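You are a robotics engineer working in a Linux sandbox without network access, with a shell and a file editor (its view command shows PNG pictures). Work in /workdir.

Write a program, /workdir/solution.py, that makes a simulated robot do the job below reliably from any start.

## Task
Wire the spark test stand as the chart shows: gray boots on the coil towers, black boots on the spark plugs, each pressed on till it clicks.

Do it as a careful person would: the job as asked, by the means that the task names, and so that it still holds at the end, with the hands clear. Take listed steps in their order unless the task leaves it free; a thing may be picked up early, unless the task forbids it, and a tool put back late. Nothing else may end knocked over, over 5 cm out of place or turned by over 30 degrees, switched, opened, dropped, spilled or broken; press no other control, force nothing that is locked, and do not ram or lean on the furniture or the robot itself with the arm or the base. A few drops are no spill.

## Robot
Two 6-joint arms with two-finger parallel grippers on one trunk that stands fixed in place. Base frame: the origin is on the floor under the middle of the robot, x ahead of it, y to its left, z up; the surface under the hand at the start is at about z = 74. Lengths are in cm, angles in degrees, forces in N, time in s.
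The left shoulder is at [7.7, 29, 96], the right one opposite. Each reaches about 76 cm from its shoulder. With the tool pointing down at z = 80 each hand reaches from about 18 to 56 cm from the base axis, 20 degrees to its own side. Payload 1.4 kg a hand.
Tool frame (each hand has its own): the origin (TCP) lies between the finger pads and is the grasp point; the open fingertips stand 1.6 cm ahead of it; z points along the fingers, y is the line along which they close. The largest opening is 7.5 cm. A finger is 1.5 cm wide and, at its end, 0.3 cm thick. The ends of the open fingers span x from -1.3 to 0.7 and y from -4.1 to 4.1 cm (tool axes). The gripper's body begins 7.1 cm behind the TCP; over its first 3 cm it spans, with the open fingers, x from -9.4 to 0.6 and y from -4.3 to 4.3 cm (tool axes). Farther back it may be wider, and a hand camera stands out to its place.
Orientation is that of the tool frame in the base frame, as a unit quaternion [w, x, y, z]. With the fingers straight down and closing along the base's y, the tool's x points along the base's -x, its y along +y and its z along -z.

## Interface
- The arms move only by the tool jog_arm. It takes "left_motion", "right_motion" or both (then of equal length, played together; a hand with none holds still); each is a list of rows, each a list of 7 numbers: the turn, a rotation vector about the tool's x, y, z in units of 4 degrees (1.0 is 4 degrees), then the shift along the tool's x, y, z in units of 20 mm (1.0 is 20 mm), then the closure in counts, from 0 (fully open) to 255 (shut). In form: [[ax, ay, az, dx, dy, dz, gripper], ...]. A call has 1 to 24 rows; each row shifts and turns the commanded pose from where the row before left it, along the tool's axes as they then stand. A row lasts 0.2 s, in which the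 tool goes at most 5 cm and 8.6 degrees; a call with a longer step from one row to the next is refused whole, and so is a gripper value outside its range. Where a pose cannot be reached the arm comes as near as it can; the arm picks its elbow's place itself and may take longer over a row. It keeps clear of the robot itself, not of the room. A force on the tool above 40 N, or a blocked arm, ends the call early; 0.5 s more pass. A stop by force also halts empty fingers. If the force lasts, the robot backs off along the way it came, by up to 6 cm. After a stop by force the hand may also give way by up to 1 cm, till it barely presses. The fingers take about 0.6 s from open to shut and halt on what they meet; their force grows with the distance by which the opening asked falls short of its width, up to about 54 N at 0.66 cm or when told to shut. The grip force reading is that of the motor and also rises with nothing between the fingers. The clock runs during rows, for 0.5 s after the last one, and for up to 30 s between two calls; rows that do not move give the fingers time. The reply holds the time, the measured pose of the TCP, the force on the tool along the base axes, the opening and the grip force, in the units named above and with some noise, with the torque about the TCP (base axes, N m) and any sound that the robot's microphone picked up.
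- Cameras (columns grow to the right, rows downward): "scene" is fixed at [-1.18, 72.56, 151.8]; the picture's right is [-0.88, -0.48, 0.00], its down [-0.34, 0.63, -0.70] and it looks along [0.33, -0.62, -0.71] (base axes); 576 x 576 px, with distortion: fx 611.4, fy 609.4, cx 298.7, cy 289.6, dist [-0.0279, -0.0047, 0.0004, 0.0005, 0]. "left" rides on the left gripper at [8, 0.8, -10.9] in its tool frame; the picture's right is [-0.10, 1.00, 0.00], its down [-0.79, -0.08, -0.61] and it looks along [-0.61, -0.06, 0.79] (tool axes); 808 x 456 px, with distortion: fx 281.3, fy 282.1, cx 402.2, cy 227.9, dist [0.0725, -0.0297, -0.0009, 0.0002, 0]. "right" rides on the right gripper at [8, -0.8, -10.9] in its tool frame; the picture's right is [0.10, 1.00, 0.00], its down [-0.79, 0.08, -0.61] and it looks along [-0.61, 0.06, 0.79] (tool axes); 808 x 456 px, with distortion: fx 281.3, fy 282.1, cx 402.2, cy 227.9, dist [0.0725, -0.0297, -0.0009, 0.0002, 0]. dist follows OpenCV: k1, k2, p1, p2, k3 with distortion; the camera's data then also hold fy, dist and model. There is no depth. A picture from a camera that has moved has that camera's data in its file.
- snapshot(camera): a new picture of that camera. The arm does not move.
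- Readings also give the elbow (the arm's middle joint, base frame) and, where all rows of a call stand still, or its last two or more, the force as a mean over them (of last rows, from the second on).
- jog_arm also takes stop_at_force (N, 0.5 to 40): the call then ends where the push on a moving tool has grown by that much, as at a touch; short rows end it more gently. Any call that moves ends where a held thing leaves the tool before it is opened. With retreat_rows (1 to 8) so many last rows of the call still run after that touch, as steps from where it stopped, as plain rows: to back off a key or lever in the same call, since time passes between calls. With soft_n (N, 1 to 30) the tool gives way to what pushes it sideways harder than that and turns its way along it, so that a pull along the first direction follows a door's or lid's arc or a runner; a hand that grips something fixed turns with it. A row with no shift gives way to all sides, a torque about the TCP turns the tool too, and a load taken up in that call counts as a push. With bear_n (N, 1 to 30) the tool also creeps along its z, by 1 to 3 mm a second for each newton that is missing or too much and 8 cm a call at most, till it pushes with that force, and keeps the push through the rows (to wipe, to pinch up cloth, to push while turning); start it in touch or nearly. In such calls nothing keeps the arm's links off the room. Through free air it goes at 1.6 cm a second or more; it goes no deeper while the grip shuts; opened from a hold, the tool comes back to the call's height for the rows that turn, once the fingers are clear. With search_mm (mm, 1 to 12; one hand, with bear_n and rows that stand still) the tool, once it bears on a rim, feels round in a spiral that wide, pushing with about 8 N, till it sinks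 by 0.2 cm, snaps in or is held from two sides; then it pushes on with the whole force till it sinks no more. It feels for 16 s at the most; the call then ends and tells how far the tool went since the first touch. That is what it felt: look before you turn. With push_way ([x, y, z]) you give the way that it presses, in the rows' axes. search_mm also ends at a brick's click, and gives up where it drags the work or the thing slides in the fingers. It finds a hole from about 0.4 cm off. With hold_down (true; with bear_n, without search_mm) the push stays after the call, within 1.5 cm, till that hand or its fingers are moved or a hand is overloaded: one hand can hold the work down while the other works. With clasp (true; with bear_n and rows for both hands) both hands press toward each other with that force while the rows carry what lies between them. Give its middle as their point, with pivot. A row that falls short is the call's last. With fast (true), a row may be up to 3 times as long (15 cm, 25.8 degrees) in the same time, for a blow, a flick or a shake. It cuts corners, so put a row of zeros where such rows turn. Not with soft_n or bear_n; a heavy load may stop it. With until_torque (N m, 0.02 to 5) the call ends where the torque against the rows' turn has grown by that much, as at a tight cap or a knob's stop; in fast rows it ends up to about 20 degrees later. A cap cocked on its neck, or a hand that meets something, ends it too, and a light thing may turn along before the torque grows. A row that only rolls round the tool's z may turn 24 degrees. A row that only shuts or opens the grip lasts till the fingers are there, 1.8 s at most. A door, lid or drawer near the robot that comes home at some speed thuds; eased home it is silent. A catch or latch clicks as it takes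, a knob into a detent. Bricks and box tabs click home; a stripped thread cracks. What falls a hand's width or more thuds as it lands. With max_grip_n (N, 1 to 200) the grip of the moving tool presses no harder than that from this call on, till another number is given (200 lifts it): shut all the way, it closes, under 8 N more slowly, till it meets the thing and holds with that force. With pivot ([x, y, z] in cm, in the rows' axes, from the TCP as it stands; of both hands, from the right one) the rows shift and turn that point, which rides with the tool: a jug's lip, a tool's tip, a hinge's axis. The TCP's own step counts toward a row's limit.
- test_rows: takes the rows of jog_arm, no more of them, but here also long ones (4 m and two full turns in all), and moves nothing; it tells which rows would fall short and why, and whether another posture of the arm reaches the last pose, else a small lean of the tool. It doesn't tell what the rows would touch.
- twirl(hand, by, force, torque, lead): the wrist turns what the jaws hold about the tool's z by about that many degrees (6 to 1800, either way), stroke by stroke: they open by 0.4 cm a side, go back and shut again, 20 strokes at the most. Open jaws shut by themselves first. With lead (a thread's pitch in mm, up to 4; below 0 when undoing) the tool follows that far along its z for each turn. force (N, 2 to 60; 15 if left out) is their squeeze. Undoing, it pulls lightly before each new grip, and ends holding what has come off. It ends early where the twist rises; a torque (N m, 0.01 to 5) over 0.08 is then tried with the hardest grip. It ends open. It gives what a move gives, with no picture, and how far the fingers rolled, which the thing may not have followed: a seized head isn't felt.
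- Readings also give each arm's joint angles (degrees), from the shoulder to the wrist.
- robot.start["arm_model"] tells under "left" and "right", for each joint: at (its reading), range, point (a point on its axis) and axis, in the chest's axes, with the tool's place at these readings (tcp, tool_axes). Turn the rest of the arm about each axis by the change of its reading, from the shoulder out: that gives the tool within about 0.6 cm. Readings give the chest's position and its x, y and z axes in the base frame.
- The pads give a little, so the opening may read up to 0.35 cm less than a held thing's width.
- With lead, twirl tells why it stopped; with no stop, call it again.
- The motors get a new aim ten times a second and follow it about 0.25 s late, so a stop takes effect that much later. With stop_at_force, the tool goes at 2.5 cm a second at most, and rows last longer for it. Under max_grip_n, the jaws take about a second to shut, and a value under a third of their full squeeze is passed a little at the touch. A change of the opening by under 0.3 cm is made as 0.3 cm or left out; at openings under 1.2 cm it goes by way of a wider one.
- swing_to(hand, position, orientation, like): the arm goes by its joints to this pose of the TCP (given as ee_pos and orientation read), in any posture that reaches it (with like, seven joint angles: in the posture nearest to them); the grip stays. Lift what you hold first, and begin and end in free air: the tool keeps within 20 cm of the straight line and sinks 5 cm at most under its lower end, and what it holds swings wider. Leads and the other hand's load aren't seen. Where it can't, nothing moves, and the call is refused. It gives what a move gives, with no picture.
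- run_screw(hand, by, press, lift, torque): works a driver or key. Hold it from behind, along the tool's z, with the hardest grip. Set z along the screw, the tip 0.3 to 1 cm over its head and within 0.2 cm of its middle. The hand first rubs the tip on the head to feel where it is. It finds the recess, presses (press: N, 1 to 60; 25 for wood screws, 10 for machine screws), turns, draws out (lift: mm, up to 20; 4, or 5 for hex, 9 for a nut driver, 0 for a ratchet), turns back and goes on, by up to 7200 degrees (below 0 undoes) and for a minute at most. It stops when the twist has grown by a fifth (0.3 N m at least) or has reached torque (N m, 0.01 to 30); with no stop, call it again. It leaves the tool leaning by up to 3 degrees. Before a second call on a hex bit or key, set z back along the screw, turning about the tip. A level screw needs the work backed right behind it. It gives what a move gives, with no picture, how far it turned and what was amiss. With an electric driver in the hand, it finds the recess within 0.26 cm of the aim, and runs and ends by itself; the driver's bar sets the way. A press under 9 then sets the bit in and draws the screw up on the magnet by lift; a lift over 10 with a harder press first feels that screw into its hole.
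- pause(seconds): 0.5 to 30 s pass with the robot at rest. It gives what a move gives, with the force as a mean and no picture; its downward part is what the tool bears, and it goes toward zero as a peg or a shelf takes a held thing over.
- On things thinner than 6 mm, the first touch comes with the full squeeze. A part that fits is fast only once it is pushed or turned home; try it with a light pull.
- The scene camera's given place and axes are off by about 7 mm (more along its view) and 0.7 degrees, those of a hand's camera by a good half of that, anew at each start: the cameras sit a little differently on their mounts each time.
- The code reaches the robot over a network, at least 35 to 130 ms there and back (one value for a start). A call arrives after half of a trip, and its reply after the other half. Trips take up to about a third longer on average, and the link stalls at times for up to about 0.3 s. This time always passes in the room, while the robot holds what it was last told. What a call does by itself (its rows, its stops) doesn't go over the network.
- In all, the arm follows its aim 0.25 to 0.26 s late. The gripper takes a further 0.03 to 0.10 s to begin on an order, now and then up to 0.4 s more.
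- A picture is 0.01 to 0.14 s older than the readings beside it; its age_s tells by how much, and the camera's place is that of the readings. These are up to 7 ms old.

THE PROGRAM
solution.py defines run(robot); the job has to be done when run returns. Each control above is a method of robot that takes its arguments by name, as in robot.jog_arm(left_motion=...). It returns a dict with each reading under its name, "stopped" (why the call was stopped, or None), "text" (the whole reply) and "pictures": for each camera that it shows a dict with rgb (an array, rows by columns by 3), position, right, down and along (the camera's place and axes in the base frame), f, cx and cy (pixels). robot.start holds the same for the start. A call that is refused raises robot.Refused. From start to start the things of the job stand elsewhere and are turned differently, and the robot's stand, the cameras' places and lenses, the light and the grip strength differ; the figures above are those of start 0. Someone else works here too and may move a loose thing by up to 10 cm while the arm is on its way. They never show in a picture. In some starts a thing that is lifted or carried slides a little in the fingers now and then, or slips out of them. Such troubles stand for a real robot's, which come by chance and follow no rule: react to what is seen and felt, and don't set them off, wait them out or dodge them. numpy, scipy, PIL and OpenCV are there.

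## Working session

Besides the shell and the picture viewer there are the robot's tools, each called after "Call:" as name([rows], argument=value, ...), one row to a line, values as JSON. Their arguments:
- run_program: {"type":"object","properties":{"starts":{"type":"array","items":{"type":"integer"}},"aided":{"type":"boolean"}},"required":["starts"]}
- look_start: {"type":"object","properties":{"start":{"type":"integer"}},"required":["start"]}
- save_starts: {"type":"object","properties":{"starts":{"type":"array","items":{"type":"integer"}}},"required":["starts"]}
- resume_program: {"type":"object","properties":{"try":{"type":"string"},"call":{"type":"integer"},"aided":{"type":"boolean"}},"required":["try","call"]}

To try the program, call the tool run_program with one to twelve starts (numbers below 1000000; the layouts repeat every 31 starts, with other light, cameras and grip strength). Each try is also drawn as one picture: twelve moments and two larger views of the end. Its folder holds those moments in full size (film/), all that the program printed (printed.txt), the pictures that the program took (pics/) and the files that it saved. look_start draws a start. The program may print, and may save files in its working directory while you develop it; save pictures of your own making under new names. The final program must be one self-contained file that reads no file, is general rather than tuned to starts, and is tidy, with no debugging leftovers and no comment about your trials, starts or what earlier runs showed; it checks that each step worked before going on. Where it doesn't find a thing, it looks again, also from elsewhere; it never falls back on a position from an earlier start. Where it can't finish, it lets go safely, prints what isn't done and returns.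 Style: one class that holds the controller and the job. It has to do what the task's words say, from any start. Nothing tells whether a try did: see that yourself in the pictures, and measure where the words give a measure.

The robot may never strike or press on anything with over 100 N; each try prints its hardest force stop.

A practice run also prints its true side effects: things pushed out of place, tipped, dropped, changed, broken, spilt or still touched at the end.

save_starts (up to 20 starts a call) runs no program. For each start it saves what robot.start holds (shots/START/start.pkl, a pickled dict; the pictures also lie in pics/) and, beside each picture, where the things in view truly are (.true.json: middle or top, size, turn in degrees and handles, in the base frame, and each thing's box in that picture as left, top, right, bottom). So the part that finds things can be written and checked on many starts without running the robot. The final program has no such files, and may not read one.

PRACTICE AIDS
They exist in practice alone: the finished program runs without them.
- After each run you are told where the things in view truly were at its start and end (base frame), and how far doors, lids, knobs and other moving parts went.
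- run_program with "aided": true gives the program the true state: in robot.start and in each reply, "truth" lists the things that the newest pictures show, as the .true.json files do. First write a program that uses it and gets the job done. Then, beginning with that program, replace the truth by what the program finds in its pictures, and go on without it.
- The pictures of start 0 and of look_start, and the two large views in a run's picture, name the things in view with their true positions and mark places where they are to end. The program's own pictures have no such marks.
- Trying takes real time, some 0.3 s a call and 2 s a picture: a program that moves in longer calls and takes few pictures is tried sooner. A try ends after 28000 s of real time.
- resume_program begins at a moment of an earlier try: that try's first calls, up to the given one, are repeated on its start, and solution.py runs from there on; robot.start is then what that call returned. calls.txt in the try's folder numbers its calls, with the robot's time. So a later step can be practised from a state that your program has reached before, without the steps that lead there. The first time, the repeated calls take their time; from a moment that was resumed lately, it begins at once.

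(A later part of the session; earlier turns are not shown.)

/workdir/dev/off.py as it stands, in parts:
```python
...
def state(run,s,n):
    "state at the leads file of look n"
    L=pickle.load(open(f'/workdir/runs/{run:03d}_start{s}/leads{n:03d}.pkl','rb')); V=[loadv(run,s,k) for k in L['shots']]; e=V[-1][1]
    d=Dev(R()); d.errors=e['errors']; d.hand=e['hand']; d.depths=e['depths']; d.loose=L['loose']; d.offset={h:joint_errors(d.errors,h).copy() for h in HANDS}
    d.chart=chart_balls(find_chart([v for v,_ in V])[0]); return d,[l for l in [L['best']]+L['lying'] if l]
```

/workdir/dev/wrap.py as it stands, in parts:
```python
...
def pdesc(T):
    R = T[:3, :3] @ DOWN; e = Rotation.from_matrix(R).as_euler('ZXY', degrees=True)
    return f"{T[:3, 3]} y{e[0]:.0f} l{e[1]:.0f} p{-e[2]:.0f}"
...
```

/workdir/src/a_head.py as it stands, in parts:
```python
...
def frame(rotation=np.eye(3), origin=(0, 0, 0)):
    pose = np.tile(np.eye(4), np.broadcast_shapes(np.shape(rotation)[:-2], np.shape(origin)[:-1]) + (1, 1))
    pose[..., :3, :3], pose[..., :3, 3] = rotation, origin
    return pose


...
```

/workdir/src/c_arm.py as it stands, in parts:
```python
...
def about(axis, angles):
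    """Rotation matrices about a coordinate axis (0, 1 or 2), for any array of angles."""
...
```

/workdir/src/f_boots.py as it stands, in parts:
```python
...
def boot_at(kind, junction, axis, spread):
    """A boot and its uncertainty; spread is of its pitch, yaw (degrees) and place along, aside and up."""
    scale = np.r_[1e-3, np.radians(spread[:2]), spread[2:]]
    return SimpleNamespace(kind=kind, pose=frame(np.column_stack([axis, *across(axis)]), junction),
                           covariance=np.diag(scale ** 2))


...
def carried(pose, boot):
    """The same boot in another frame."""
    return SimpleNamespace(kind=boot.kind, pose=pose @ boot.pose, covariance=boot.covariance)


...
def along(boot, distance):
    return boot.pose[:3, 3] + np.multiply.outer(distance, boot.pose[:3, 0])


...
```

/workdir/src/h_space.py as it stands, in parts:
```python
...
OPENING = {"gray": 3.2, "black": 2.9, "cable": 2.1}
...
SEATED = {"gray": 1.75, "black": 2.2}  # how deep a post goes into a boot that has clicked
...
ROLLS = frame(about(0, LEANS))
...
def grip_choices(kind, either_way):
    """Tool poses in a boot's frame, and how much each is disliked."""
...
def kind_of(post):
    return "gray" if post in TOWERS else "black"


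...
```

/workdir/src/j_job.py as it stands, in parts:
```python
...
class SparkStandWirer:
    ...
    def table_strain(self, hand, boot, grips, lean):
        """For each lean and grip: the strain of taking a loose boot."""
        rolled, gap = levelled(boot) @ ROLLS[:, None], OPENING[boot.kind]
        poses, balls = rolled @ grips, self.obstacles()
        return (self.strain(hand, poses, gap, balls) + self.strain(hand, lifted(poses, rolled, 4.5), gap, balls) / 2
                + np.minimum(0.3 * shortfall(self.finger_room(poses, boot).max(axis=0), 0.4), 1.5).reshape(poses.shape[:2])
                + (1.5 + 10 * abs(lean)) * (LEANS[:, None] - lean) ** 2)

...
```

```bash
cd /workdir; cat dev/lg.py dev/two.py dev/vv.py; for s in 32 42; do grep "#\|== \|!! call" runs/025_start$s/log.txt | cut -c1-150 | grep -v "snap" | awk '{printf "%s | ", $0} /== op/{print ""}' | sed 's/  */ /g' | cut -c1-700; echo; done
```

```text
# lg.py run start ops [kinds]   kinds: letters l(ook) t(ravel) r(each) p(lan) h(eld) b(oot) s(lide) S(slide in full) o(loose) q(squeeze)
import sys,re
def ids(a): return [k for x in a.split(',') for k in (range(int(x.split('-')[0]),int(x.split('-')[-1])+1))]
run,start,ops=int(sys.argv[1]),sys.argv[2],ids(sys.argv[3]); K=sys.argv[4] if len(sys.argv)>4 else 'hbsv'
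op=-1; sl=[]
def sq(l): return re.sub(r'\[ ','[',re.sub(r' +',' ',l.strip())).replace('. ',' ').replace(' ]',']')
def flush():
    if sl and 's' in K: print('    ',' '.join(sl))
    sl.clear()
for l in open(f'/workdir/runs/{run:03d}_start{start}/log.txt'):
    m=re.match(r'== op (\d+)',l)
    if m: flush(); op=int(m[1])
    if op not in ops: continue
    if re.search(r"None \['stops so far[^']*'\]", l): continue
    w=l.split()
    if not w: continue
    if re.match(r'c\d+$',w[0]):
        if 'S' in K: print(sq(l))
        m=re.search(r'mouth \[(.*?)\].*F \[(.*?)\]',l); x=[float(v) for v in m[1].split()]; F=[float(v) for v in m[2].split(',')]
        sl.append(f'{x[0]:.2f}/{-F[0]:.0f}'+(f'({x[1]:.1f},{x[2]:.1f})' if max(abs(x[1]),abs(x[2]))>0.2 else '')); continue
    key={'look':'l','travel':'t','reach':'r','plan':'p','held':'h','boot':'b','slide':'s','loose':'o','squeeze':'q','seen':'v','follow':'f'}.get(w[0])
    if w[0]=='!!' and 'snap' in l: sl.append('SNAP'); continue
    flush()
    if key=='s':
        if 's' in K: sl.append(sq(l))
    elif key is None:
        if not l.startswith(('  File','    ','Traceback')) or w[0] in('!!','#'): print(sq(l)[:150])
    elif key in K: print('  ',sq(l)[:330 if key=='o' else 170])
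flush()
# two.py mode cols run:start:n ...
from vv import *
mode=sys.argv[1]; ims=[]; lab=[]
for a in sys.argv[3:]:
    run,s,ns=a.split(':')
    for n in ids(ns):
        v,d=loadv(run,s,n); sc={'z':2.2,'f':1,'m':1.3,'s':.66}[mode]; im=bgr(v,sc,.7)
        if mode in 'fm':
            try: dots(im,project(v,clear_edges(v,stand_model(),v.hidden|v.red)[0]),sc,(0,255,255),0)
            except Exception: pass
        for b in d['loose']: draw_boot(im,v,b,sc)
        for pose,b0,b in d['fits'][-1:]:
            v.pose=pose; draw_boot(im,v,b,sc,False)
        if d['held'] is not None:
            v.pose=d['mount']; h=d['held']; dots(im,np.vstack([rim_pixels(v,h,0,CABLE),rim_pixels(v,h,*PROFILE[h.kind][-1])]),sc,(0,255,0),1)
        if mode=='z': im=im[int(70*sc):int(270*sc),int(335*sc):int(470*sc)]
        if mode=='m': im=im[0:int(300*sc),int(230*sc):int(575*sc)]
        ims.append(im); lab.append(f'{s}:{n}')
show(ims,int(sys.argv[2]),1,lab)
# vv.py run start n,n,n [z|f] [cols]
from lib import *
def loadv(run,s,n):
    d=pickle.load(open(f'/workdir/runs/{int(run):03d}_start{s}/v{n:03d}.pkl','rb')); p=dict(d['pic']); p['rgb']=cv2.imdecode(p['rgb'],1)
    v=View(p); v.pose=d['mount']; v.hidden=grown(hand_mask(v,d['gap']),1); v.pose=d['pose']; return v,d
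def ids(a): return [k for x in a.split(',') for k in (range(int(x.split('-')[0]),int(x.split('-')[-1])+1))]
if __name__=='__main__':
    mode=sys.argv[4] if len(sys.argv)>4 else 'z'; ims=[]; N=ids(sys.argv[3])
    for n in N:
        v,d=loadv(sys.argv[1],sys.argv[2],n); sc={'z':2.2,'f':1,'m':1.3,'s':.66}[mode]; im=bgr(v,sc,.7)
        if mode in 'fm':
            try: dots(im,project(v,clear_edges(v,stand_model(),v.hidden|v.red)[0]),sc,(0,255,255),0)
            except Exception: pass
        for b in d['loose']: draw_boot(im,v,b,sc)
        for pose,b0,b in d['fits'][-1:]:
            v.pose=pose; draw_boot(im,v,b,sc,False)
        if d['held'] is not None:
            v.pose=d['mount']; h=d['held']; dots(im,np.vstack([rim_pixels(v,h,0,CABLE),rim_pixels(v,h,*PROFILE[h.kind][-1])]),sc,(0,255,0),1)
        if mode=='z': im=im[int(90*sc):int(270*sc),int(335*sc):int(470*sc)]
        if mode=='m': im=im[0:int(300*sc),int(230*sc):int(575*sc)]
        ims.append(im)
    show(ims,int(sys.argv[5]) if len(sys.argv)>5 else {'z':6,'f':2,'m':4,'s':3}[mode],1,N)
== op 0 D->D c10 t18 real 21 | 
 # LEAD look 8 g[-6.69 19.71 0.89] yaw-99 up-1 m1.04 wing 1 ends 2 others 3 | == op 1 D->3 c57 t90 real 142 | 
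 # BLACK look 16 b[-3.71 12.04 0.9 ] yaw32 up-1 m1.04 | == op 2 E->E c94 t135 real 209 | 
 # LEAD look 26 g[ -8.19 -22.03 1.09] yaw118 up2 m1.04 wing -1 ends 2 others 3 | !! call 112 stopped in row 1 (right hand): the force on the tool passed its limit at 40 N (the readings are from after the stop); the commanded | == op 3 E->4 c142 t213 real 340 | 
 # BLACK look 34 b[ -4.14 -11.88 0.9 ] yaw-31 up-1 m1.04 | == op 4 F->F c185 t264 real 434 | 
 # LEAD look 44 g[ 0.55 -29.46 0.94] yaw108 up2 m1.04 wing -1 ends 2 others 2 | # PINCHPLAN cost 0.88 [ 8.47 -44.62 1.66] y-132 l0 p-0 | # LAY (-1, -0.0) | # LEAD look 51 g[ -2.84 -25.97 0.93] yaw89 up-2 m1.04 wing -1 ends 2 others 2 | == op 5 F->5 c251 t369 real 608 | 
 # BLACK look 59 b[ -3.06 -15.28 0.91] yaw-26 up-0 m1.04 | == op 6 G->G c288 t415 real 666 | 
 # LEAD look 69 g[ 15.25 -14.15 0.74] yaw119 up4 m0.93 wing -1 ends 2 others 1 | # PINCHPLAN cost 0.99 [ 14.92 -27.77 1.66] y-99 l0 p-0 | # PINCH look 70 | # LEAD look 74 g[ 12.6 -26.51 0.78] yaw107 up4 m1.04 wing -1 ends 2 others 1 | == op 7 G->6 c357 t526 real 839 | 
 # BLACK look 83 b[ -8.66 -19.83 1.01] yaw-42 up1 m1.04 | == op 8 H->H c397 t577 real 958 | 
 # LEAD look 94 g[ 20.22 -29.22 0.96] yaw139 up3 m1.04 wing -1 ends 2 others 0 | # PINCHPLAN cost 1.80 [ 26.46 -35.51 2. ] y-42 l10 p36 | # LAY (-1, -0.0) | # LEAD look 101 g[ -2.5 -25.85 0.97] yaw87 up-1 m1.04 wing -1 ends 2 others 0 | == op 9 G->8 c469 t686 real 1153 | 
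== op 10 F->7 c514 t733 real 1244 | 
== op 11 D->6 c556 t775 real 1330 | 
== op 12 H->5 c596 t818 real 1423 | 
 # BLACK look 126 b[ -1.95 -22.43 0.84] yaw-20 up-1 m1.04 | == op 13 C->C c640 t873 real 1527 | 
 # LEAD look 136 g[ 1.73 27.64 0.74] yaw-101 up0 m1.04 wing 1 ends 2 others 2 | # PINCHPLAN cost 1.02 [ 5.22 42.71 1.66] y45 l0 p-0 | # LAY (1, 0.0) | # LEAD look 143 g[-2.99 26. 0.93] yaw-91 up-2 m1.04 wing 1 ends 2 others 2 | == op 14 C->3 c715 t992 real 1747 | 
 # BLACK look 151 b[-4.13 16.41 0.92] yaw35 up-1 m1.04 | == op 15 B->B c756 t1041 real 1850 | 
 # LEAD look 162 g[17.47 12.83 0.94] yaw-114 up4 m1.00 wing 1 ends 2 others 1 | # PINCHPLAN cost 1.34 [22.52 27.14 2.02] y23 l-10 p24 | # PINCH look 163 | # LEAD look 167 g[ 7.66 29.87 1.48] yaw-106 up5 m0.96 wing 1 ends 2 others 1 | == op 16 B->2 c832 t1157 real 2087 | 
 # BLACK look 176 b[-7.67 20.28 1.04] yaw44 up2 m1.04 | == op 17 A->A c879 t1216 real 2181 | 
 # LEAD look 186 g[ 5.3 30.44 0.92] yaw-128 up3 m1.04 wing 1 ends 2 others 0 | # PINCHPLAN cost 0.96 [15.97 43.67 1.77] y13 l0 p12 | # LAY (1, 0.0) | # LEAD look 193 g[-3.02 25.98 1.02] yaw-111 up-2 m1.04 wing 1 ends 2 others 0 | == op 18 C->1 c951 t1316 real 2344 | 
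== op 19 A->3 c990 t1358 real 2423 | 
 # BLACK look 206 b[-3.81 24.03 0.86] yaw33 up-1 m1.04 | == op 20 inspect look 213 | 
 # INSPECT 1:1.04/2.11 2:0.99/2.19 3:1.03/2.23 4:1.04/2.17 5:0.99/2.19 6:1.04/2.17 7:1.00/2.14 8:1.02/2.19 A:0.59/1.70 B:1.03/1.69 C:1.04/1.73 D:1. | == end 1444.0 2580.138465642929 | 

== op 0 D->D c10 t21 real 24 | 
 # LEAD look 8 g[-12.34 15.54 1.12] yaw-66 up1 m1.03 wing 1 ends 2 others 3 | == op 1 D->3 c55 t92 real 145 | 
 # BLACK look 16 b[-3.03 10.08 0.74] yaw22 up-2 m1.04 | == op 2 E->E c91 t137 real 213 | 
 # LEAD look 26 g[-11.13 -25.86 1.17] yaw126 up-0 m1.00 wing -1 ends 2 others 3 | == op 3 E->4 c136 t212 real 346 | 
 # BLACK look 34 b[ -4.24 -12.23 0.86] yaw-33 up-1 m1.04 | == op 4 F->F c178 t270 real 446 | 
 # LEAD look 44 g[ 15.48 -18.91 0.81] yaw98 up4 m1.04 wing -1 ends 2 others 2 | # PINCHPLAN cost 0.82 [ 16.71 -33.12 1.66] y-84 l0 p-0 | # PINCH look 45 | # LEAD look 49 g[ 7.27 -22.8 1.03] yaw112 up2 m0.99 wing 1 ends 2 others 2 | # PINCHPLAN cost 0.77 [ 8. -38.42 1.77] y129 l0 p12 | # LAY (-1, -1.3) | !! call 225 None ['heard: thud'] | # LEAD look 56 g[ 9.19 -32.54 0.86] yaw26 up1 m1.04 wing -1 ends 2 others 2 | == op 5 F->5 c273 t444 real 687 | 
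 # BLACK look 64 b[ -3.07 -13.72 0.85] yaw-18 up-1 m0.98 | == op 6 G->G c316 t509 real 783 | 
 # LEAD look 75 g[ 13.06 -29.42 0.74] yaw109 up4 m1.04 wing -1 ends 2 others 1 | # PINCHPLAN cost 0.86 [ 17.76 -45.17 1.66] y-36 l0 p-0 | # LAY (-1, -0.0) | # LEAD look 82 g[ -3.52 -25.89 1. ] yaw94 up-1 m1.04 wing -1 ends 2 others 1 | == op 7 G->6 c389 t621 real 1015 | 
 # BLACK look 91 b[ -3.02 -16.89 0.9 ] yaw-12 up1 m1.01 | == op 8 H->H c428 t675 real 1114 | 
 # LEAD look 102 g[ 21.47 -31.1 0.71] yaw137 up2 m1.00 wing -1 ends 2 others 0 | # PINCHPLAN cost 1.64 [ 32.57 -41.98 2.15] y-26 l20 p36 | # PINCH look 103 | # NOTE c444 look 103 move H to H: the fingers missed the cable | == op 9 H->H c447 t712 real 1164 | 
 # LEAD look 107 g[ 21.71 -31.25 0.74] yaw136 up2 m1.01 wing -1 ends 2 others 0 | # PINCHPLAN cost 1.75 [ 27.78 -37.67 2. ] y-40 l10 p36 | # PINCH look 108 | # NOTE c465 look 108 move H to H: the fingers missed the cable | == op 10 H->H c468 t748 real 1209 | 
 # LEAD look 112 g[ 22.31 -30.61 0.67] yaw142 up2 m1.01 wing -1 ends 2 others 0 | # PINCHPLAN cost 2.05 [ 31.97 -38.41 2.15] y-42 l20 p36 | # PINCH look 113 | # NOTE c486 look 113 move H to H: the fingers missed the cable | == op 11 H->H c489 t785 real 1257 | 
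 # LEAD look 117 g[ 22.53 -30.73 0.67] yaw141 up2 m1.02 wing -1 ends 2 others 0 | # PINCHPLAN cost 2.22 [ 29.97 -37.19 2.15] y-36 l20 p36 | # PINCH look 118 | # NOTE c507 look 118 move H to H: the fingers missed the cable | == op 12 H->H c510 t821 real 1303 | 
 # LEAD look 122 g[ 22.51 -30.86 0.74] yaw139 up1 m1.02 wing -1 ends 2 others 0 | # PINCHPLAN cost 2.21 [ 27.24 -35.49 2.02] y134 l-20 p-0 | # PINCH look 123 | # LEAD look 127 g[ 17.99 -34.06 0.7 ] yaw110 up1 m1.02 wing -1 ends 2 others 0 | # PINCHPLAN cost 0.99 [ 26.23 -49.19 1.82] y25 l0 p24 | # PINCH look 128 | # LEAD look 132 g[ 19.5 -35.17 0.72] yaw95 up2 m1.02 wing -1 ends 2 others 0 | # PINCHPLAN cost 0.91 [ 21.73 -51.89 1.77] y-47 l-0 p12 | # LAY (-1, -0.0) | # LEAD look 139 g[ -5.05 -25.56 0.92] yaw93 up-1 m1.04 wing -1 ends 2 others 0 | == op 13 G->8 c624 t1000 real 1589 | 
== op 14 F->7 c666 t1052 real 1684 | 
== op 15 D->6 c706 t1096 real 1778 | 
== op 16 H->5 c748 t1142 real 1879 | 
 # BLACK look 162 b[ -0.96 -20.8 0.77] yaw-11 up-1 m1.04 | # NOTE c761 look 165 move H to 5: the boot isn't where it was seen | == end 1175.2 1923.5069553852081 | 
```

View /workdir/runs/025_start32/film.png

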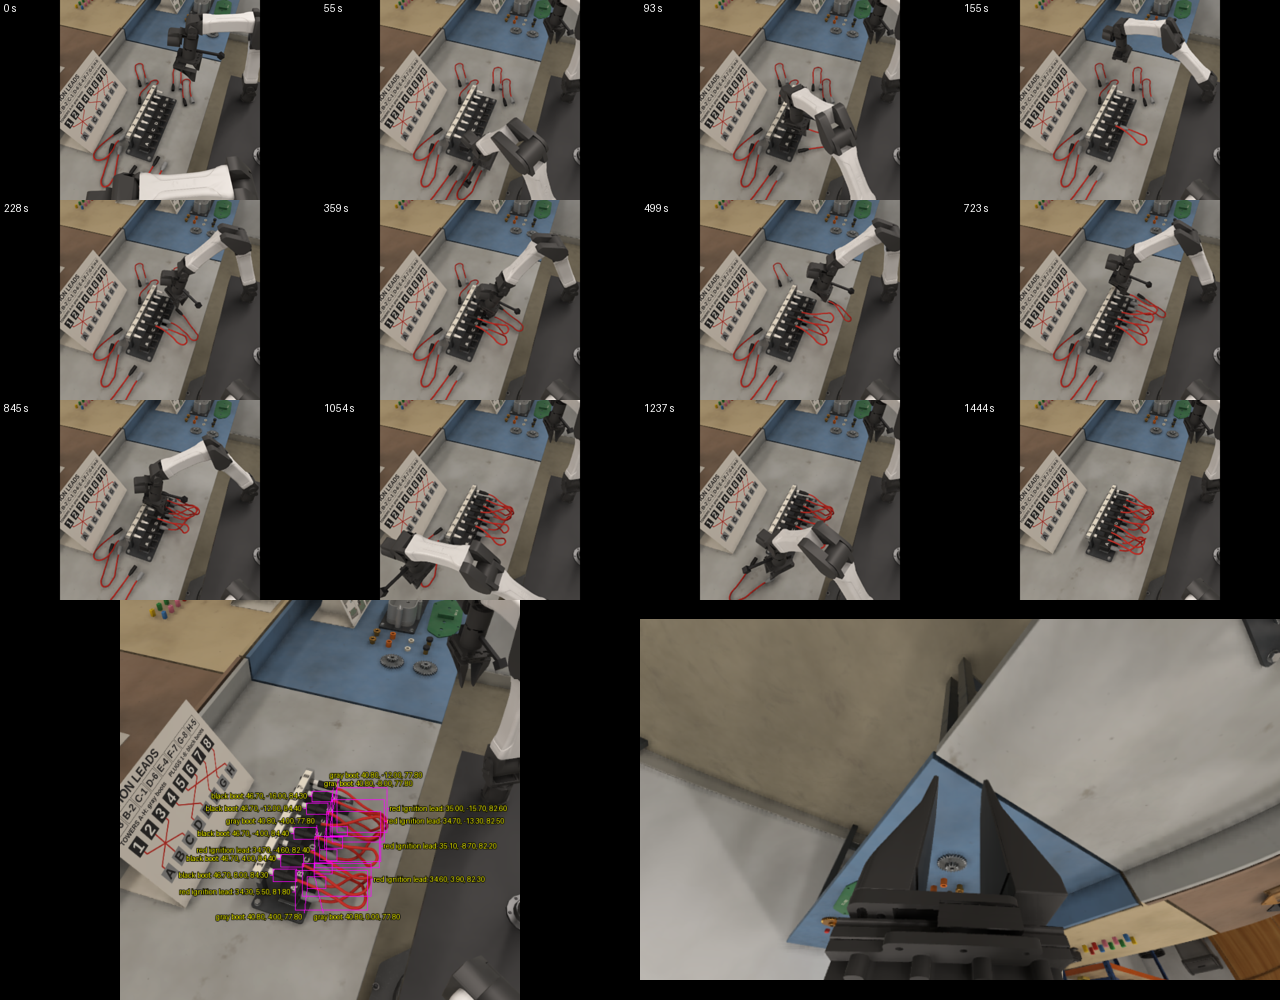

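```bash
cd /workdir && python dev/lg.py 25 56 0-7 hbsvpqf; echo; python dev/lg.py 25 53 0-2 hbsvpqf
```

```text
== op 0 D->B c10 t18 real 20
   plan g[3.93 24.06 0.72] yaw-50 up-1 m1.03 -> left cost 0.31 grip [1.98 0 0.93] y-0 l0 p13 cpu 0.2
   plan g[-7.34 29.92 0.93] yaw-93 up-2 m1.04 -> left cost 0.00 grip [1.98 0 0.93] y-0 l0 p13 cpu 0.2
   plan g[20.82 28.84 0.53] yaw-112 up3 m1.04 -> left cost 2.36 grip [1.75 0 0.96] y-0 l0 p9 cpu 0.2
   plan g[14.01 13.12 0.58] yaw-96 up3 m1.01 -> left cost 25.35 grip [2.28 0.35 0.86] y-0 l-22 p13 cpu 0.4
# LEAD look 8 g[-7.34 29.92 0.93] yaw-93 up-2 m1.04 wing 1 ends 2 others 3
   plan g[-7.34 29.92 0.93] yaw-93 up-2 m1.04 -> left cost 0.00 grip [1.98 0 0.93] y-0 l0 p13 cpu 0.3
   plan g[-7.34 29.92 0.93] yaw-93 up-2 m1.04 -> left cost 0.00 grip [1.98 0 0.93] y-0 l0 p13 cpu 0.4
   plan g[-7.13 29.63 1.1] yaw-92 up-1 m1.04 -> left cost 0.00 grip [1.98 0 0.93] y-0 l0 p13 cpu 0.1
   boot g[-7.23 29.61 1.09] yaw-91 up-1 m1.04
   squeeze gap 1.24 54.9
   follow c28 [-7.02 29.69 6.02] y-92 l-0 p12 F [2.3, 0.2, -0.6] gap 1.24
   follow c29 [-6.14 26.21 24.83] y-60 l-0 p12 F [-1.5, 0.5, -2.4] gap 1.24
   follow c30 [-6.24 22.2 10.07] y-60 l-0 p12 F [-1.1, -1.4, 1.1] gap 1.24
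   follow c31 [-3.71 10.16 4.72] y-0 l0 p12 F [-2.6, 3.8, 1.5] gap 1.78
   held moved 0.15 grip [1.8 -0.02 0.86] y0 l-0 p11 mouth [-1.44 10.52 3.8]
   held moved 0.01 grip [1.79 -0.01 0.86] y0 l-0 p11 mouth [-0.61 9.93 3.73]
     slide B 1.7 0.06/2 0.45/2 0.59/1 0.69/1 0.76/4 0.85/3 0.96/8 1.05/8 1.48/6 1.51/9 1.60/8 1.67/12 1.78/13 1.41/1
   seen B g[-0.83 10.05 3.75] yaw-1 up-1 m1.04 mouth [1.27 0 -0.05]
== op 1 D->5 c53 t85 real 149
# BLACK look 16 b[2.89 20.26 1.11] yaw8 up-12 m1.01
   plan b[2.89 20.26 1.11] yaw8 up-12 m1.01 -> left cost 0.91 grip [1.92 0.22 0.87] y0 l-14 p17 cpu 0.3
   plan b[2.98 20.06 0.9] yaw8 up-12 m1.04 -> left cost 1.26 grip [1.7 0 0.74] y-0 l0 p32 cpu 0.1
!! call 64 stopped in row 3 (left hand): the force on the tool changed by as much as was asked; the commanded pose now lies on the row's line, as far 
# NOTE c65 look 19 move D to 5: the fingers didn't get down beside the boot
== op 2 D->5 c68 t109 real 195
!! swing 70
# BLACK look 21 b[2.89 20.26 1.16] yaw8 up-12 m1.03
   plan b[2.89 20.26 1.16] yaw8 up-12 m1.03 -> left cost 0.84 grip [1.84 0.21 0.83] y-0 l-14 p22 cpu 0.3
   plan b[3.03 20.06 0.88] yaw8 up-13 m1.04 -> left cost 1.45 grip [1.92 0.11 0.89] y-0 l-7 p17 cpu 0.2
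   boot b[3.13 20.13 0.9] yaw8 up-12 m1.04
   squeeze gap 1.62 55.2
   follow c84 [3.4 20.48 5.97] y10 l-7 p4 F [-2.9, 0.6, -2.1] gap 1.62
   follow c85 [1.26 -1.85 14.35] y-0 l1 p17 F [-4.2, 7.1, -1.5] gap 1.62
   held moved 0.27 grip [1.64 0.12 0.93] y-1 l0 p15 mouth [4.73 -1.72 13.27]
   held moved 0.03 grip [1.64 0.13 0.93] y-1 l0 p15 mouth [5.28 -1.98 10.3]
     slide 5 1.9 -0.22/2 0.21/2 0.63/3 0.86/4 0.93/4 1.14/-4 1.23/5 1.33/6 1.48/7 1.56/7 1.66/8 1.80/5 2.03/5 1.63/3(0.1,-0.3)
   seen 5 b[5.22 -1.94 10.46] yaw-1 up1 m-1.27 mouth [1.91 0.01 0.17]
# NOTE c107 look 27 move D to 5: the boot has come off 5
   plan g[-0.83 10 3.76] yaw0 up0 m0.00 -> left cost 0.29 grip [1.75 0 0.96] y-0 l0 p9 cpu 0.1
   seen B g[-0.87 9.84 3.76] yaw3 up1 m0.85 mouth [1.23 -0.05 0.03]
   seen B g[-1.15 9.94 4.08] yaw2 up6 m1.04 mouth [0.94 0 0.53]
   boot g[-1.15 9.94 4.08] yaw2 up6 m1.04
   squeeze gap 1.93 55.2
     slide B -0.7 0.76/3(-0.1,0.3) 0.64/0 0.51/-5 0.43/-6 0.35/-7 0.28/-4 0.10/-6 -3.30/2(0.8,-0.2) -3.28/0(0.8,-0.2)
   follow c126 [-5.65 26.07 24.41] y-59 l1 p4 F [1.8, -0.4, 0.5] gap 1.93
# LAY (1,)
   follow c127 [10.57 39.4 23.06] y-45 l0 p4 F [-3.5, 0.4, -1.5] gap 1.93
   follow c128 [9 38.24 2.4] y-45 l0 p4 F [0.3, 0.1, 2.0] gap 1.93
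== op 3 D->B c131 t194 real 378
   plan g[3.88 24.09 0.59] yaw-50 up-0 m0.99 -> left cost 1.81 grip [1.75 0 0.96] y-0 l0 p9 cpu 0.2
   plan g[20.77 28.98 0.54] yaw-112 up4 m1.04 -> left cost 3.88 grip [1.75 0 0.96] y-0 l0 p9 cpu 0.2
   plan g[13.96 13.25 0.55] yaw-96 up2 m0.99 -> left cost 30.38 grip [1.98 0.22 0.9] y0 l-14 p13 cpu 0.2
   plan g[9.26 38.19 0.74] yaw-46 up-1 m1.02 -> left cost 0.35 grip [1.75 0 0.96] y-0 l0 p9 cpu 0.2
# LEAD look 33 g[3.88 24.09 0.59] yaw-50 up-0 m0.99 wing 1 ends 2 others 4
   plan g[3.88 24.09 0.59] yaw-50 up-0 m0.99 -> left cost 1.81 grip [1.75 0 0.96] y-0 l0 p9 cpu 0.3
# PINCHPLAN cost 0.85 [-6.51 36.04 1.66] y-69 l0 p-0
   plan g[3.88 24.09 0.59] yaw-50 up-0 m0.99 -> left cost 2.08 grip [1.75 0 0.96] y-0 l0 p9 cpu 0.2
# PINCH look 34
   squeeze gap 0.57 55.3
   follow c146 [-6.76 35.93 3.83] y-68 l-0 p-0 F [0.8, -0.1, -1.7] gap 0.57
   follow c147 [-8.7 41.98 2.42] y-83 l-1 p-0 F [0.8, -0.6, 1.0] gap 0.57
   plan g[-1.68 27.74 0.81] yaw-64 up-2 m1.04 -> left cost 0.02 grip [1.75 0 0.96] y-0 l0 p9 cpu 0.2
   plan g[20.85 28.93 0.38] yaw-112 up3 m1.04 -> left cost 6.47 grip [1.75 0 0.96] y-0 l0 p9 cpu 0.4
   plan g[14 13.14 0.4] yaw-95 up1 m0.99 -> left cost 33.40 grip [1.68 0.22 0.9] y0 l-14 p13 cpu 0.5
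   plan g[9.25 38.19 0.62] yaw-46 up-1 m1.02 -> left cost 1.25 grip [1.75 0 0.96] y-0 l0 p9 cpu 0.4
# LEAD look 38 g[-1.68 27.74 0.81] yaw-64 up-2 m1.04 wing 1 ends 2 others 4
   plan g[-1.68 27.74 0.81] yaw-64 up-2 m1.04 -> left cost 0.02 grip [1.75 0 0.96] y-0 l0 p9 cpu 0.3
   plan g[-1.68 27.74 0.81] yaw-64 up-2 m1.04 -> left cost 0.02 grip [1.75 0 0.96] y-0 l0 p9 cpu 0.3
   plan g[-1.78 27.96 1.08] yaw-64 up-1 m1.00 -> left cost 0.00 grip [1.75 0 0.96] y-0 l0 p9 cpu 0.1
   boot g[-1.85 27.92 1.06] yaw-64 up-2 m1.04
   squeeze gap 1.22 54.8
   follow c166 [-1.97 28.05 5.84] y-64 l0 p7 F [1.0, 0.7, -2.6] gap 1.22
   follow c167 [-6.1 26.32 24.82] y-59 l-0 p9 F [1.2, -0.1, 0.2] gap 1.22
   follow c168 [-6.23 22.26 9.98] y-59 l-0 p9 F [-0.2, -0.5, 2.2] gap 1.22
   follow c169 [-3.84 10.08 4.72] y-0 l-0 p9 F [-1.0, 0.9, 0.9] gap 1.85
   held moved 0.12 grip [1.64 0.02 0.92] y-0 l0 p10 mouth [-1.31 10.27 3.75]
   held moved 0.01 grip [1.64 0.02 0.92] y-0 l0 p9 mouth [-0.67 9.93 3.77]
     slide B 1.7 -0.10/-0 0.25/1 0.35/3 0.49/-2 0.58/6 0.68/6 1.07/7 1.14/9 1.19/5 1.27/8 1.32/12 1.40/14 1.10/-1
   seen B g[-1.03 10.02 3.81] yaw-0 up0 m1.04 mouth [1.07 0.01 0.07]
== op 4 D->5 c189 t289 real 540
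# BLACK look 46 b[-3.27 20.29 0.86] yaw27 up-1 m1.04
   plan b[-3.27 20.29 0.86] yaw27 up-1 m1.04 -> left cost 0.18 grip [2.71 0 0.98] y-0 l0 p5 cpu 0.2
   plan b[-3.35 20.27 0.86] yaw27 up-1 m1.04 -> left cost 0.15 grip [3.01 0 0.98] y-0 l0 p5 cpu 0.2
   boot b[-3.32 20.21 0.89] yaw27 up-2 m1.04
   squeeze gap 1.64 55.7
   follow c203 [-2.74 20.53 5.81] y27 l0 p3 F [2.0, -1.4, -1.3] gap 1.64
   follow c204 [2.42 -1.73 14.26] y-0 l0 p5 F [-3.7, 3.6, -0.8] gap 1.64
   held moved 0.04 grip [2.98 -0.02 0.98] y0 l-0 p5 mouth [4.45 -1.68 13.06]
   held moved 0.03 grip [2.99 -0.03 0.98] y0 l-0 p5 mouth [5.31 -1.92 10.3]
     slide 5 1.9 -0.03/-0 0.34/4 0.64/5 0.85/5 0.95/-1 1.05/2 1.17/8 1.22/8 1.34/8 1.84/10 1.96/13 1.67/5
   seen 5 b[4.9 -1.86 10.31] yaw-3 up-1 m1.00 mouth [1.58 0.02 -0.06]
== op 5 D->D c225 t334 real 619
   plan g[-1.03 10 3.76] yaw0 up0 m0.00 -> left cost 0.22 grip [1.98 0 0.93] y-0 l0 p13 cpu 0.4
   seen B g[-0.92 9.87 3.73] yaw4 up-2 m-0.02 mouth [1.17 0.01 -0.11]
# NOTE c228 look 53 move D to D: the boot has come off B
== op 6 D->D c230 t342 real 625
# NOTE c230 look 53 move D to D: the gray boot has come off
== op 7 D->D c232 t345 real 627
# NOTE c232 look 53 move D to D: the gray boot has come off
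== end 344.8 626.8429226875305

== op 0 D->B c10 t18 real 21
   plan g[14.33 19 0.86] yaw-85 up2 m1.04 -> left cost 5.88 grip [1.75 0.23 0.93] y-0 l-14 p9 cpu 0.2
   plan g[0.8 27.05 0.49] yaw-55 up-5 m0.82 -> left cost 1.16 grip [1.75 0 0.96] y-0 l0 p9 cpu 0.2
   plan g[-8.17 13.73 0.98] yaw-105 up3 m1.03 -> left cost 0.00 grip [1.98 0 0.93] y-0 l0 p13 cpu 0.2
   plan g[28.64 32.53 0.46] yaw-55 up8 m1.01 -> left cost 4.23 grip [2.28 0 0.93] y-0 l0 p13 cpu 0.2
# LEAD look 8 g[-8.17 13.73 0.98] yaw-105 up3 m1.03 wing 1 ends 2 others 3
   plan g[-8.17 13.73 0.98] yaw-105 up3 m1.03 -> left cost 0.00 grip [1.98 0 0.93] y-0 l0 p13 cpu 0.2
   plan g[-8.17 13.73 0.98] yaw-105 up3 m1.03 -> left cost 0.00 grip [1.98 0 0.93] y-0 l0 p13 cpu 0.2
   plan g[-8.14 13.73 1.05] yaw-106 up4 m1.04 -> left cost 0.00 grip [1.98 0 0.93] y-0 l0 p13 cpu 0.2
   boot g[-8.1 13.66 1.04] yaw-105 up5 m1.04
   squeeze gap 1.25 56.5
   follow c29 [-7.78 14.37 5.94] y-105 l0 p18 F [-0.8, 0.0, -1.6] gap 1.25
   follow c30 [-6.09 26.29 24.84] y-60 l-0 p13 F [1.9, -1.2, 0.8] gap 1.25
   follow c31 [-6.27 22.11 10.01] y-60 l-0 p12 F [0.1, -0.3, 2.5] gap 1.25
   follow c32 [-3.45 10.14 4.61] y-0 l0 p13 F [0.0, 0.5, 3.7] gap 1.87
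   held moved 0.04 grip [1.9 0.02 0.92] y-0 l0 p13 mouth [-1.24 10.3 3.71]
   held moved 0.01 grip [1.89 0.02 0.92] y-0 l0 p12 mouth [-0.52 10.06 3.78]
     slide B 1.7 0.09/3(-0.2,0.1) 0.35/2 0.55/3 0.71/4 0.86/6 0.94/4 1.32/7 1.43/9 1.48/10 1.52/9 1.58/12 1.71/11 1.37/4
   seen B g[-0.91 10.03 4.08] yaw0 up5 m1.04 mouth [1.18 0.03 0.52]
== op 1 D->5 c54 t88 real 149
# BLACK look 16 b[-3.19 24.65 2.38] yaw48 up0 m1.02
   plan b[-3.19 24.65 2.38] yaw48 up0 m1.02 -> left cost 0.04 grip [2.65 0 0.64] y-0 l0 p13 cpu 0.2
   plan b[-3.18 24.59 2.32] yaw47 up-2 m0.85 -> left cost 0.03 grip [2.99 0 0.66] y-0 l0 p9 cpu 0.2
   boot b[-3.23 24.41 2.57] yaw45 up-5 m0.90
   squeeze gap 1.56 57.4
   follow c70 [-2.25 25.15 7.09] y44 l-1 p7 F [1.2, -0.7, -3.2] gap 1.56
   follow c71 [2.59 -1.87 13.82] y0 l1 p11 F [-0.4, 0.6, 0.0] gap 1.56
   held moved 0.11 grip [3.3 0.04 0.61] y-1 l0 p13 mouth [4.24 -1.81 12.91]
   held moved 0.00 grip [3.31 0.03 0.61] y-1 l0 p13 mouth [5.36 -1.85 10.28]
     slide 5 1.9 0.05/7 0.38/4 0.67/6 1.17/-2 1.44/-7 1.67/4 1.73/7 2.07/0 1.97/-6(0.2,-0.3)
   seen 5 b[4.87 -1.92 10.7] yaw-1 up7 m-1.16 mouth [1.53 0.02 0.67]
# NOTE c89 look 22 move D to 5: the boot has come off 5
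== op 2 D->5 c94 t140 real 262
# NOTE c106 look 28 move D to 5: the black boot wasn't found
   plan g[-0.92 10 3.76] yaw0 up0 m0.00 -> left cost 0.25 grip [1.98 0 0.93] y-0 l0 p13 cpu 0.1
   seen B g[-0.99 9.92 3.76] yaw2 up-1 m-0.28 mouth [1.11 0.01 -0.03]
# NOTE c110 look 29 take_off D: the boot has come off B
```

```bash
cd /workdir/dev && python two.py m 4 25:56:25,26,27,52,53 25:53:21,22,29
```

```text
(no output)
```

View /workdir/dev/z.png

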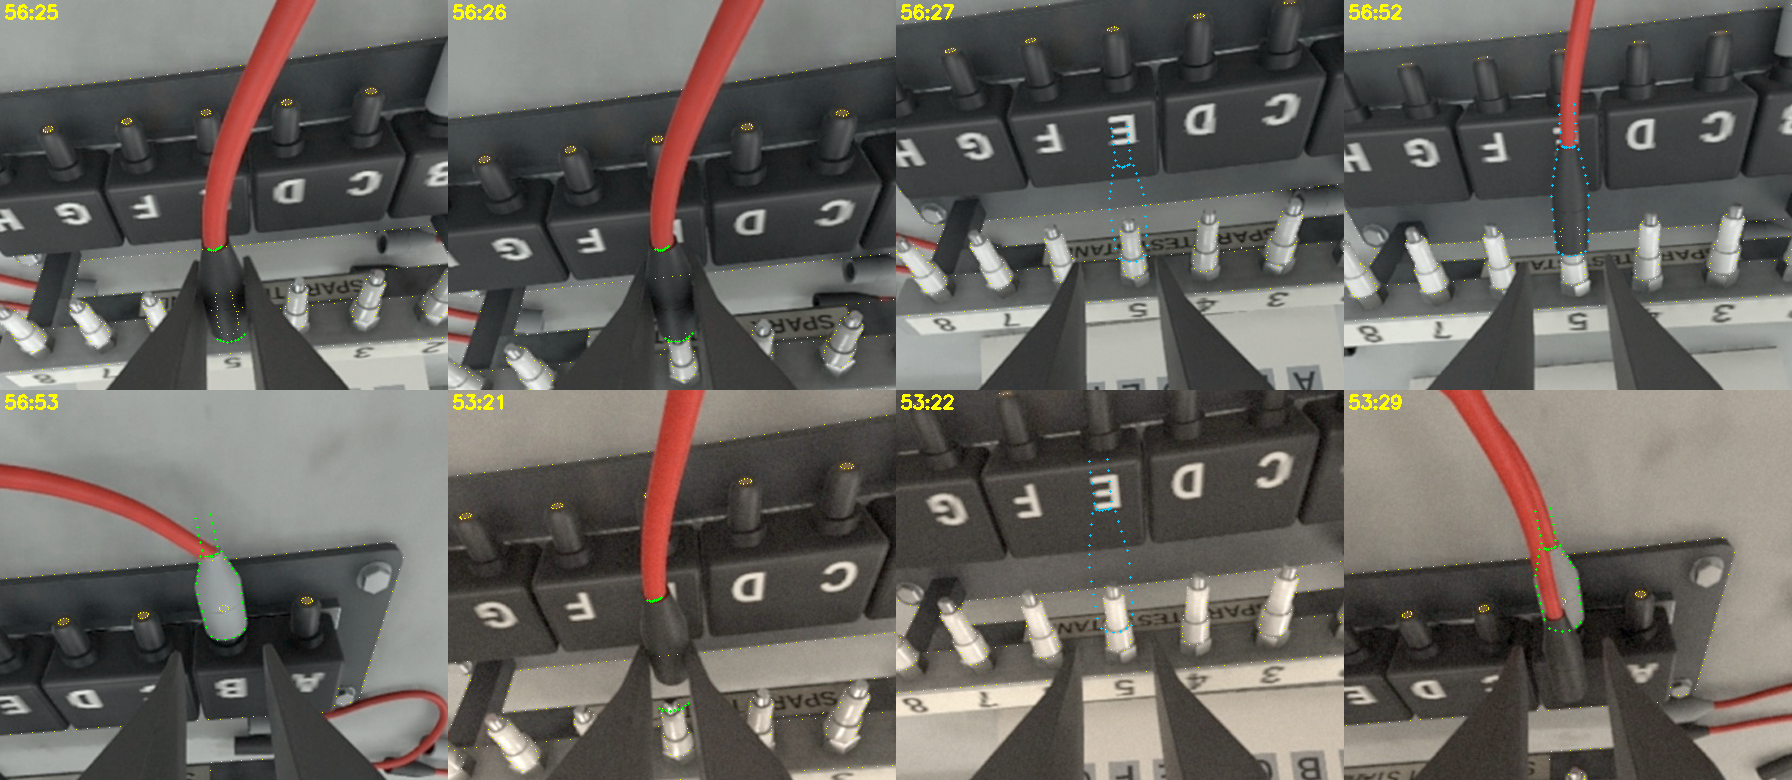

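```bash
cd /workdir && cat > dev/t46.py <<'E'
exec(open('/workdir/dev/off.py').read())
def W(*a): pass
d,L=state(25,56,8); d.loose=[]
cases=[('D',(-3.7,12,32),'D','3'),('D',(-3,10.1,22),'D','3'),('E',(-4.1,-11.9,-31),'D3E','4'),('F',(-3.06,-15.3,-26),'D3E4F','5'),('F',(-3.07,-13.7,-18),'D3E4F','5'),('G',(-8.66,-19.8,-42),'D3E4F5G','6'),('G',(-3,-16.9,-12),'D3E4F5G','6'),('C',(-4.1,16.4,35),'DE4FGH5678C','3'),('C',(-3,14,20),'DE4FGH5678C','3')]
O=OPENING['black']
for sx in (27,30,31,32,33,35):
    d.errors[12]=sx; d.errors[13]=0; print('stand',sx)
    for t,(x,y,h),on,post in cases:
        d.depths={p:SEATED[kind_of(p)] for p in on}; d.hand='left' if y>0 else 'right'; out=[]
        for sk in (0,15,30,45):
            a=np.radians(h); b=boot_at('black',np.array([x,y,.88])-2.58*np.array([np.cos(a),np.sin(a),0]),np.array([np.cos(a),np.sin(a),0]),np.ones(5))
            pv=along(b,3.0); b=carried(frame(about(2,np.radians(sk)*np.sign(y)),pv)@frame(origin=-pv),b)
            OPENING['black']=O+2.6*np.tan(np.radians(sk))
            grips,dis=grip_choices('black',False); c=d.table_strain(d.hand,b,grips,0)+dis; r,g=np.unravel_index(c.argmin(),c.shape)
            out.append(f"{c.min():5.1f} ({pdesc(ROLLS[r]@grips[g]).split(']')[1][4:].strip():8s})")
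        print('  ',t,(x,y,h),*out)
E
python dev/t46.py
```

```text
stand 27
   D (-3.7, 12, 32)   2.8 (l-7 p-4 )   3.3 (l-7 p-4 )   2.5 (l7 p9   )   5.7 (l0 p9   )
   D (-3, 10.1, 22)  11.5 (l-7 p-4 )  10.5 (l7 p1   )  10.4 (l-14 p-10)  11.8 (l-7 p5  )
   E (-4.1, -11.9, -31)   3.2 (l7 p-4  )   2.0 (l0 p-4  )   1.5 (l0 p5   )   4.9 (l7 p-4  )
   F (-3.06, -15.3, -26)   3.8 (l14 p-10)   1.3 (l7 p-10 )   1.6 (l7 p-4  )   4.9 (l7 p1   )
   F (-3.07, -13.7, -18)  11.6 (l14 p-10)   8.4 (l0 p-4  )   7.6 (l-7 p5  )   9.5 (l-7 p17 )
   G (-8.66, -19.8, -42)   0.5 (l-7 p-10)   2.9 (l-14 p-4)   8.1 (l-14 p-10)  19.6 (l-22 p1 )
   G (-3, -16.9, -12)   2.7 (l14 p-10)   0.8 (l7 p-10 )   0.8 (l0 p-4  )   1.6 (l7 p1   )
   C (-4.1, 16.4, 35)   0.2 (l0 p-4  )   0.2 (l0 p-4  )   0.2 (l0 p1   )   0.5 (l0 p1   )
   C (-3, 14, 20)  11.0 (l-7 p-4 )  10.6 (l7 p1   )  11.6 (l-14 p-10)  10.9 (l0 p5   )
stand 30
   D (-3.7, 12, 32)   0.9 (l7 p5   )   0.5 (l0 p5   )   0.4 (l0 p13  )   3.6 (l0 p9   )
   D (-3, 10.1, 22)   4.6 (l7 p9   )   6.0 (l0 p9   )   7.2 (l7 p22  )   9.5 (l0 p27  )
   E (-4.1, -11.9, -31)   0.5 (l-7 p5  )   0.3 (l0 p5   )   0.1 (l0 p17  )   3.7 (l7 p1   )
   F (-3.06, -15.3, -26)   0.9 (l7 p5   )   0.6 (l7 p1   )   1.2 (l7 p1   )   4.9 (l7 p1   )
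   F (-3.07, -13.7, -18)   2.9 (l-7 p5  )   3.7 (l7 p5   )   4.1 (l0 p13  )   3.8 (l0 p22  )
   G (-8.66, -19.8, -42)   0.3 (l-7 p-4 )   0.3 (l0 p-10 )   0.2 (l0 p5   )   0.7 (l0 p-10 )
   G (-3, -16.9, -12)   0.3 (l7 p5   )   0.4 (l7 p1   )   0.8 (l0 p5   )   1.6 (l7 p1   )
   C (-4.1, 16.4, 35)   0.1 (l0 p5   )   0.1 (l0 p5   )   0.1 (l0 p13  )   0.5 (l0 p1   )
   C (-3, 14, 20)   4.1 (l7 p9   )   5.1 (l0 p9   )   6.9 (l7 p17  )   4.4 (l0 p32  )
stand 31
   D (-3.7, 12, 32)   0.8 (l0 p5   )   0.2 (l0 p9   )   0.4 (l0 p13  )   3.3 (l0 p9   )
   D (-3, 10.1, 22)   3.2 (l0 p9   )   5.9 (l0 p9   )   3.1 (l0 p22  )   8.6 (l0 p27  )
   E (-4.1, -11.9, -31)   0.4 (l0 p5   )   0.1 (l0 p9   )   0.1 (l0 p17  )   3.4 (l7 p1   )
   F (-3.06, -15.3, -26)   0.9 (l7 p5   )   0.6 (l7 p1   )   1.2 (l7 p1   )   4.9 (l7 p1   )
   F (-3.07, -13.7, -18)   2.6 (l-7 p9  )   3.2 (l0 p9   )   1.5 (l0 p22  )   3.8 (l0 p22  )
   G (-8.66, -19.8, -42)   0.3 (l-7 p-4 )   0.2 (l0 p-4  )   0.1 (l0 p9   )   0.2 (l0 p1   )
   G (-3, -16.9, -12)   0.3 (l7 p5   )   0.4 (l7 p1   )   0.7 (l0 p13  )   1.6 (l7 p1   )
   C (-4.1, 16.4, 35)   0.1 (l0 p5   )   0.1 (l0 p9   )   0.1 (l0 p13  )   0.5 (l0 p1   )
   C (-3, 14, 20)   2.9 (l0 p9   )   4.8 (l0 p9   )   3.4 (l0 p22  )   3.8 (l0 p32  )
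stand 32
   D (-3.7, 12, 32)   0.6 (l7 p9   )   0.1 (l0 p13  )   0.4 (l0 p13  )   3.2 (l0 p13  )
   D (-3, 10.1, 22)   2.7 (l7 p9   )   2.9 (l0 p13  )   1.6 (l0 p32  )   7.9 (l0 p27  )
   E (-4.1, -11.9, -31)   0.4 (l0 p9   )   0.1 (l0 p13  )   0.1 (l0 p17  )   3.3 (l7 p1   )
   F (-3.06, -15.3, -26)   0.8 (l7 p5   )   0.6 (l7 p1   )   1.2 (l7 p1   )   4.9 (l7 p1   )
   F (-3.07, -13.7, -18)   1.3 (l-7 p9  )   1.9 (l0 p13  )   0.7 (l0 p22  )   3.6 (l0 p27  )
   G (-8.66, -19.8, -42)   0.2 (l0 p-4  )   0.2 (l0 p1   )   0.1 (l0 p13  )   0.2 (l0 p5   )
   G (-3, -16.9, -12)   0.3 (l7 p5   )   0.4 (l0 p9   )   0.7 (l0 p17  )   1.6 (l7 p1   )
   C (-4.1, 16.4, 35)   0.1 (l0 p5   )   0.1 (l0 p13  )   0.1 (l0 p13  )   0.5 (l0 p1   )
   C (-3, 14, 20)   2.3 (l7 p9   )   2.7 (l0 p13  )   1.1 (l0 p27  )   3.6 (l0 p32  )
stand 33
   D (-3.7, 12, 32)   0.1 (l0 p13  )   0.1 (l0 p13  )   0.4 (l0 p13  )   3.0 (l0 p13  )
   D (-3, 10.1, 22)   1.1 (l0 p13  )   1.2 (l0 p22  )   1.6 (l0 p32  )   6.9 (l0 p32  )
   E (-4.1, -11.9, -31)   0.1 (l0 p13  )   0.1 (l0 p13  )   0.1 (l0 p17  )   2.8 (l0 p9   )
   F (-3.06, -15.3, -26)   0.8 (l7 p5   )   0.6 (l7 p1   )   1.2 (l7 p1   )   4.9 (l7 p1   )
   F (-3.07, -13.7, -18)   0.7 (l0 p13  )   0.4 (l0 p17  )   0.7 (l0 p22  )   3.5 (l0 p27  )
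   G (-8.66, -19.8, -42)   0.2 (l-7 p1  )   0.1 (l0 p5   )   0.1 (l0 p13  )   0.1 (l0 p5   )
   G (-3, -16.9, -12)   0.2 (l0 p13  )   0.3 (l0 p13  )   0.7 (l0 p17  )   1.6 (l7 p1   )
   C (-4.1, 16.4, 35)   0.1 (l0 p13  )   0.1 (l0 p13  )   0.1 (l0 p13  )   0.5 (l0 p1   )
   C (-3, 14, 20)   1.1 (l0 p13  )   0.9 (l0 p17  )   1.1 (l0 p27  )   3.5 (l0 p32  )
stand 35
   D (-3.7, 12, 32)   0.1 (l0 p17  )   0.1 (l0 p13  )   0.4 (l0 p13  )   2.9 (l0 p13  )
   D (-3, 10.1, 22)   0.4 (l0 p22  )   0.6 (l0 p22  )   1.6 (l0 p32  )   5.5 (l0 p32  )
   E (-4.1, -11.9, -31)   0.1 (l0 p13  )   0.1 (l0 p13  )   0.1 (l0 p17  )   1.9 (l0 p13  )
   F (-3.06, -15.3, -26)   0.8 (l0 p22  )   0.6 (l7 p1   )   1.2 (l7 p1   )   4.9 (l7 p1   )
   F (-3.07, -13.7, -18)   0.3 (l0 p17  )   0.4 (l0 p22  )   0.7 (l0 p22  )   3.5 (l0 p27  )
   G (-8.66, -19.8, -42)   0.1 (l0 p5   )   0.1 (l0 p13  )   0.1 (l0 p13  )   0.1 (l0 p5   )
   G (-3, -16.9, -12)   0.1 (l0 p17  )   0.3 (l0 p13  )   0.7 (l0 p17  )   1.6 (l7 p1   )
   C (-4.1, 16.4, 35)   0.1 (l0 p13  )   0.1 (l0 p13  )   0.1 (l0 p13  )   0.5 (l0 p1   )
   C (-3, 14, 20)   0.4 (l0 p22  )   0.6 (l0 p22  )   1.1 (l0 p27  )   3.5 (l0 p32  )
```

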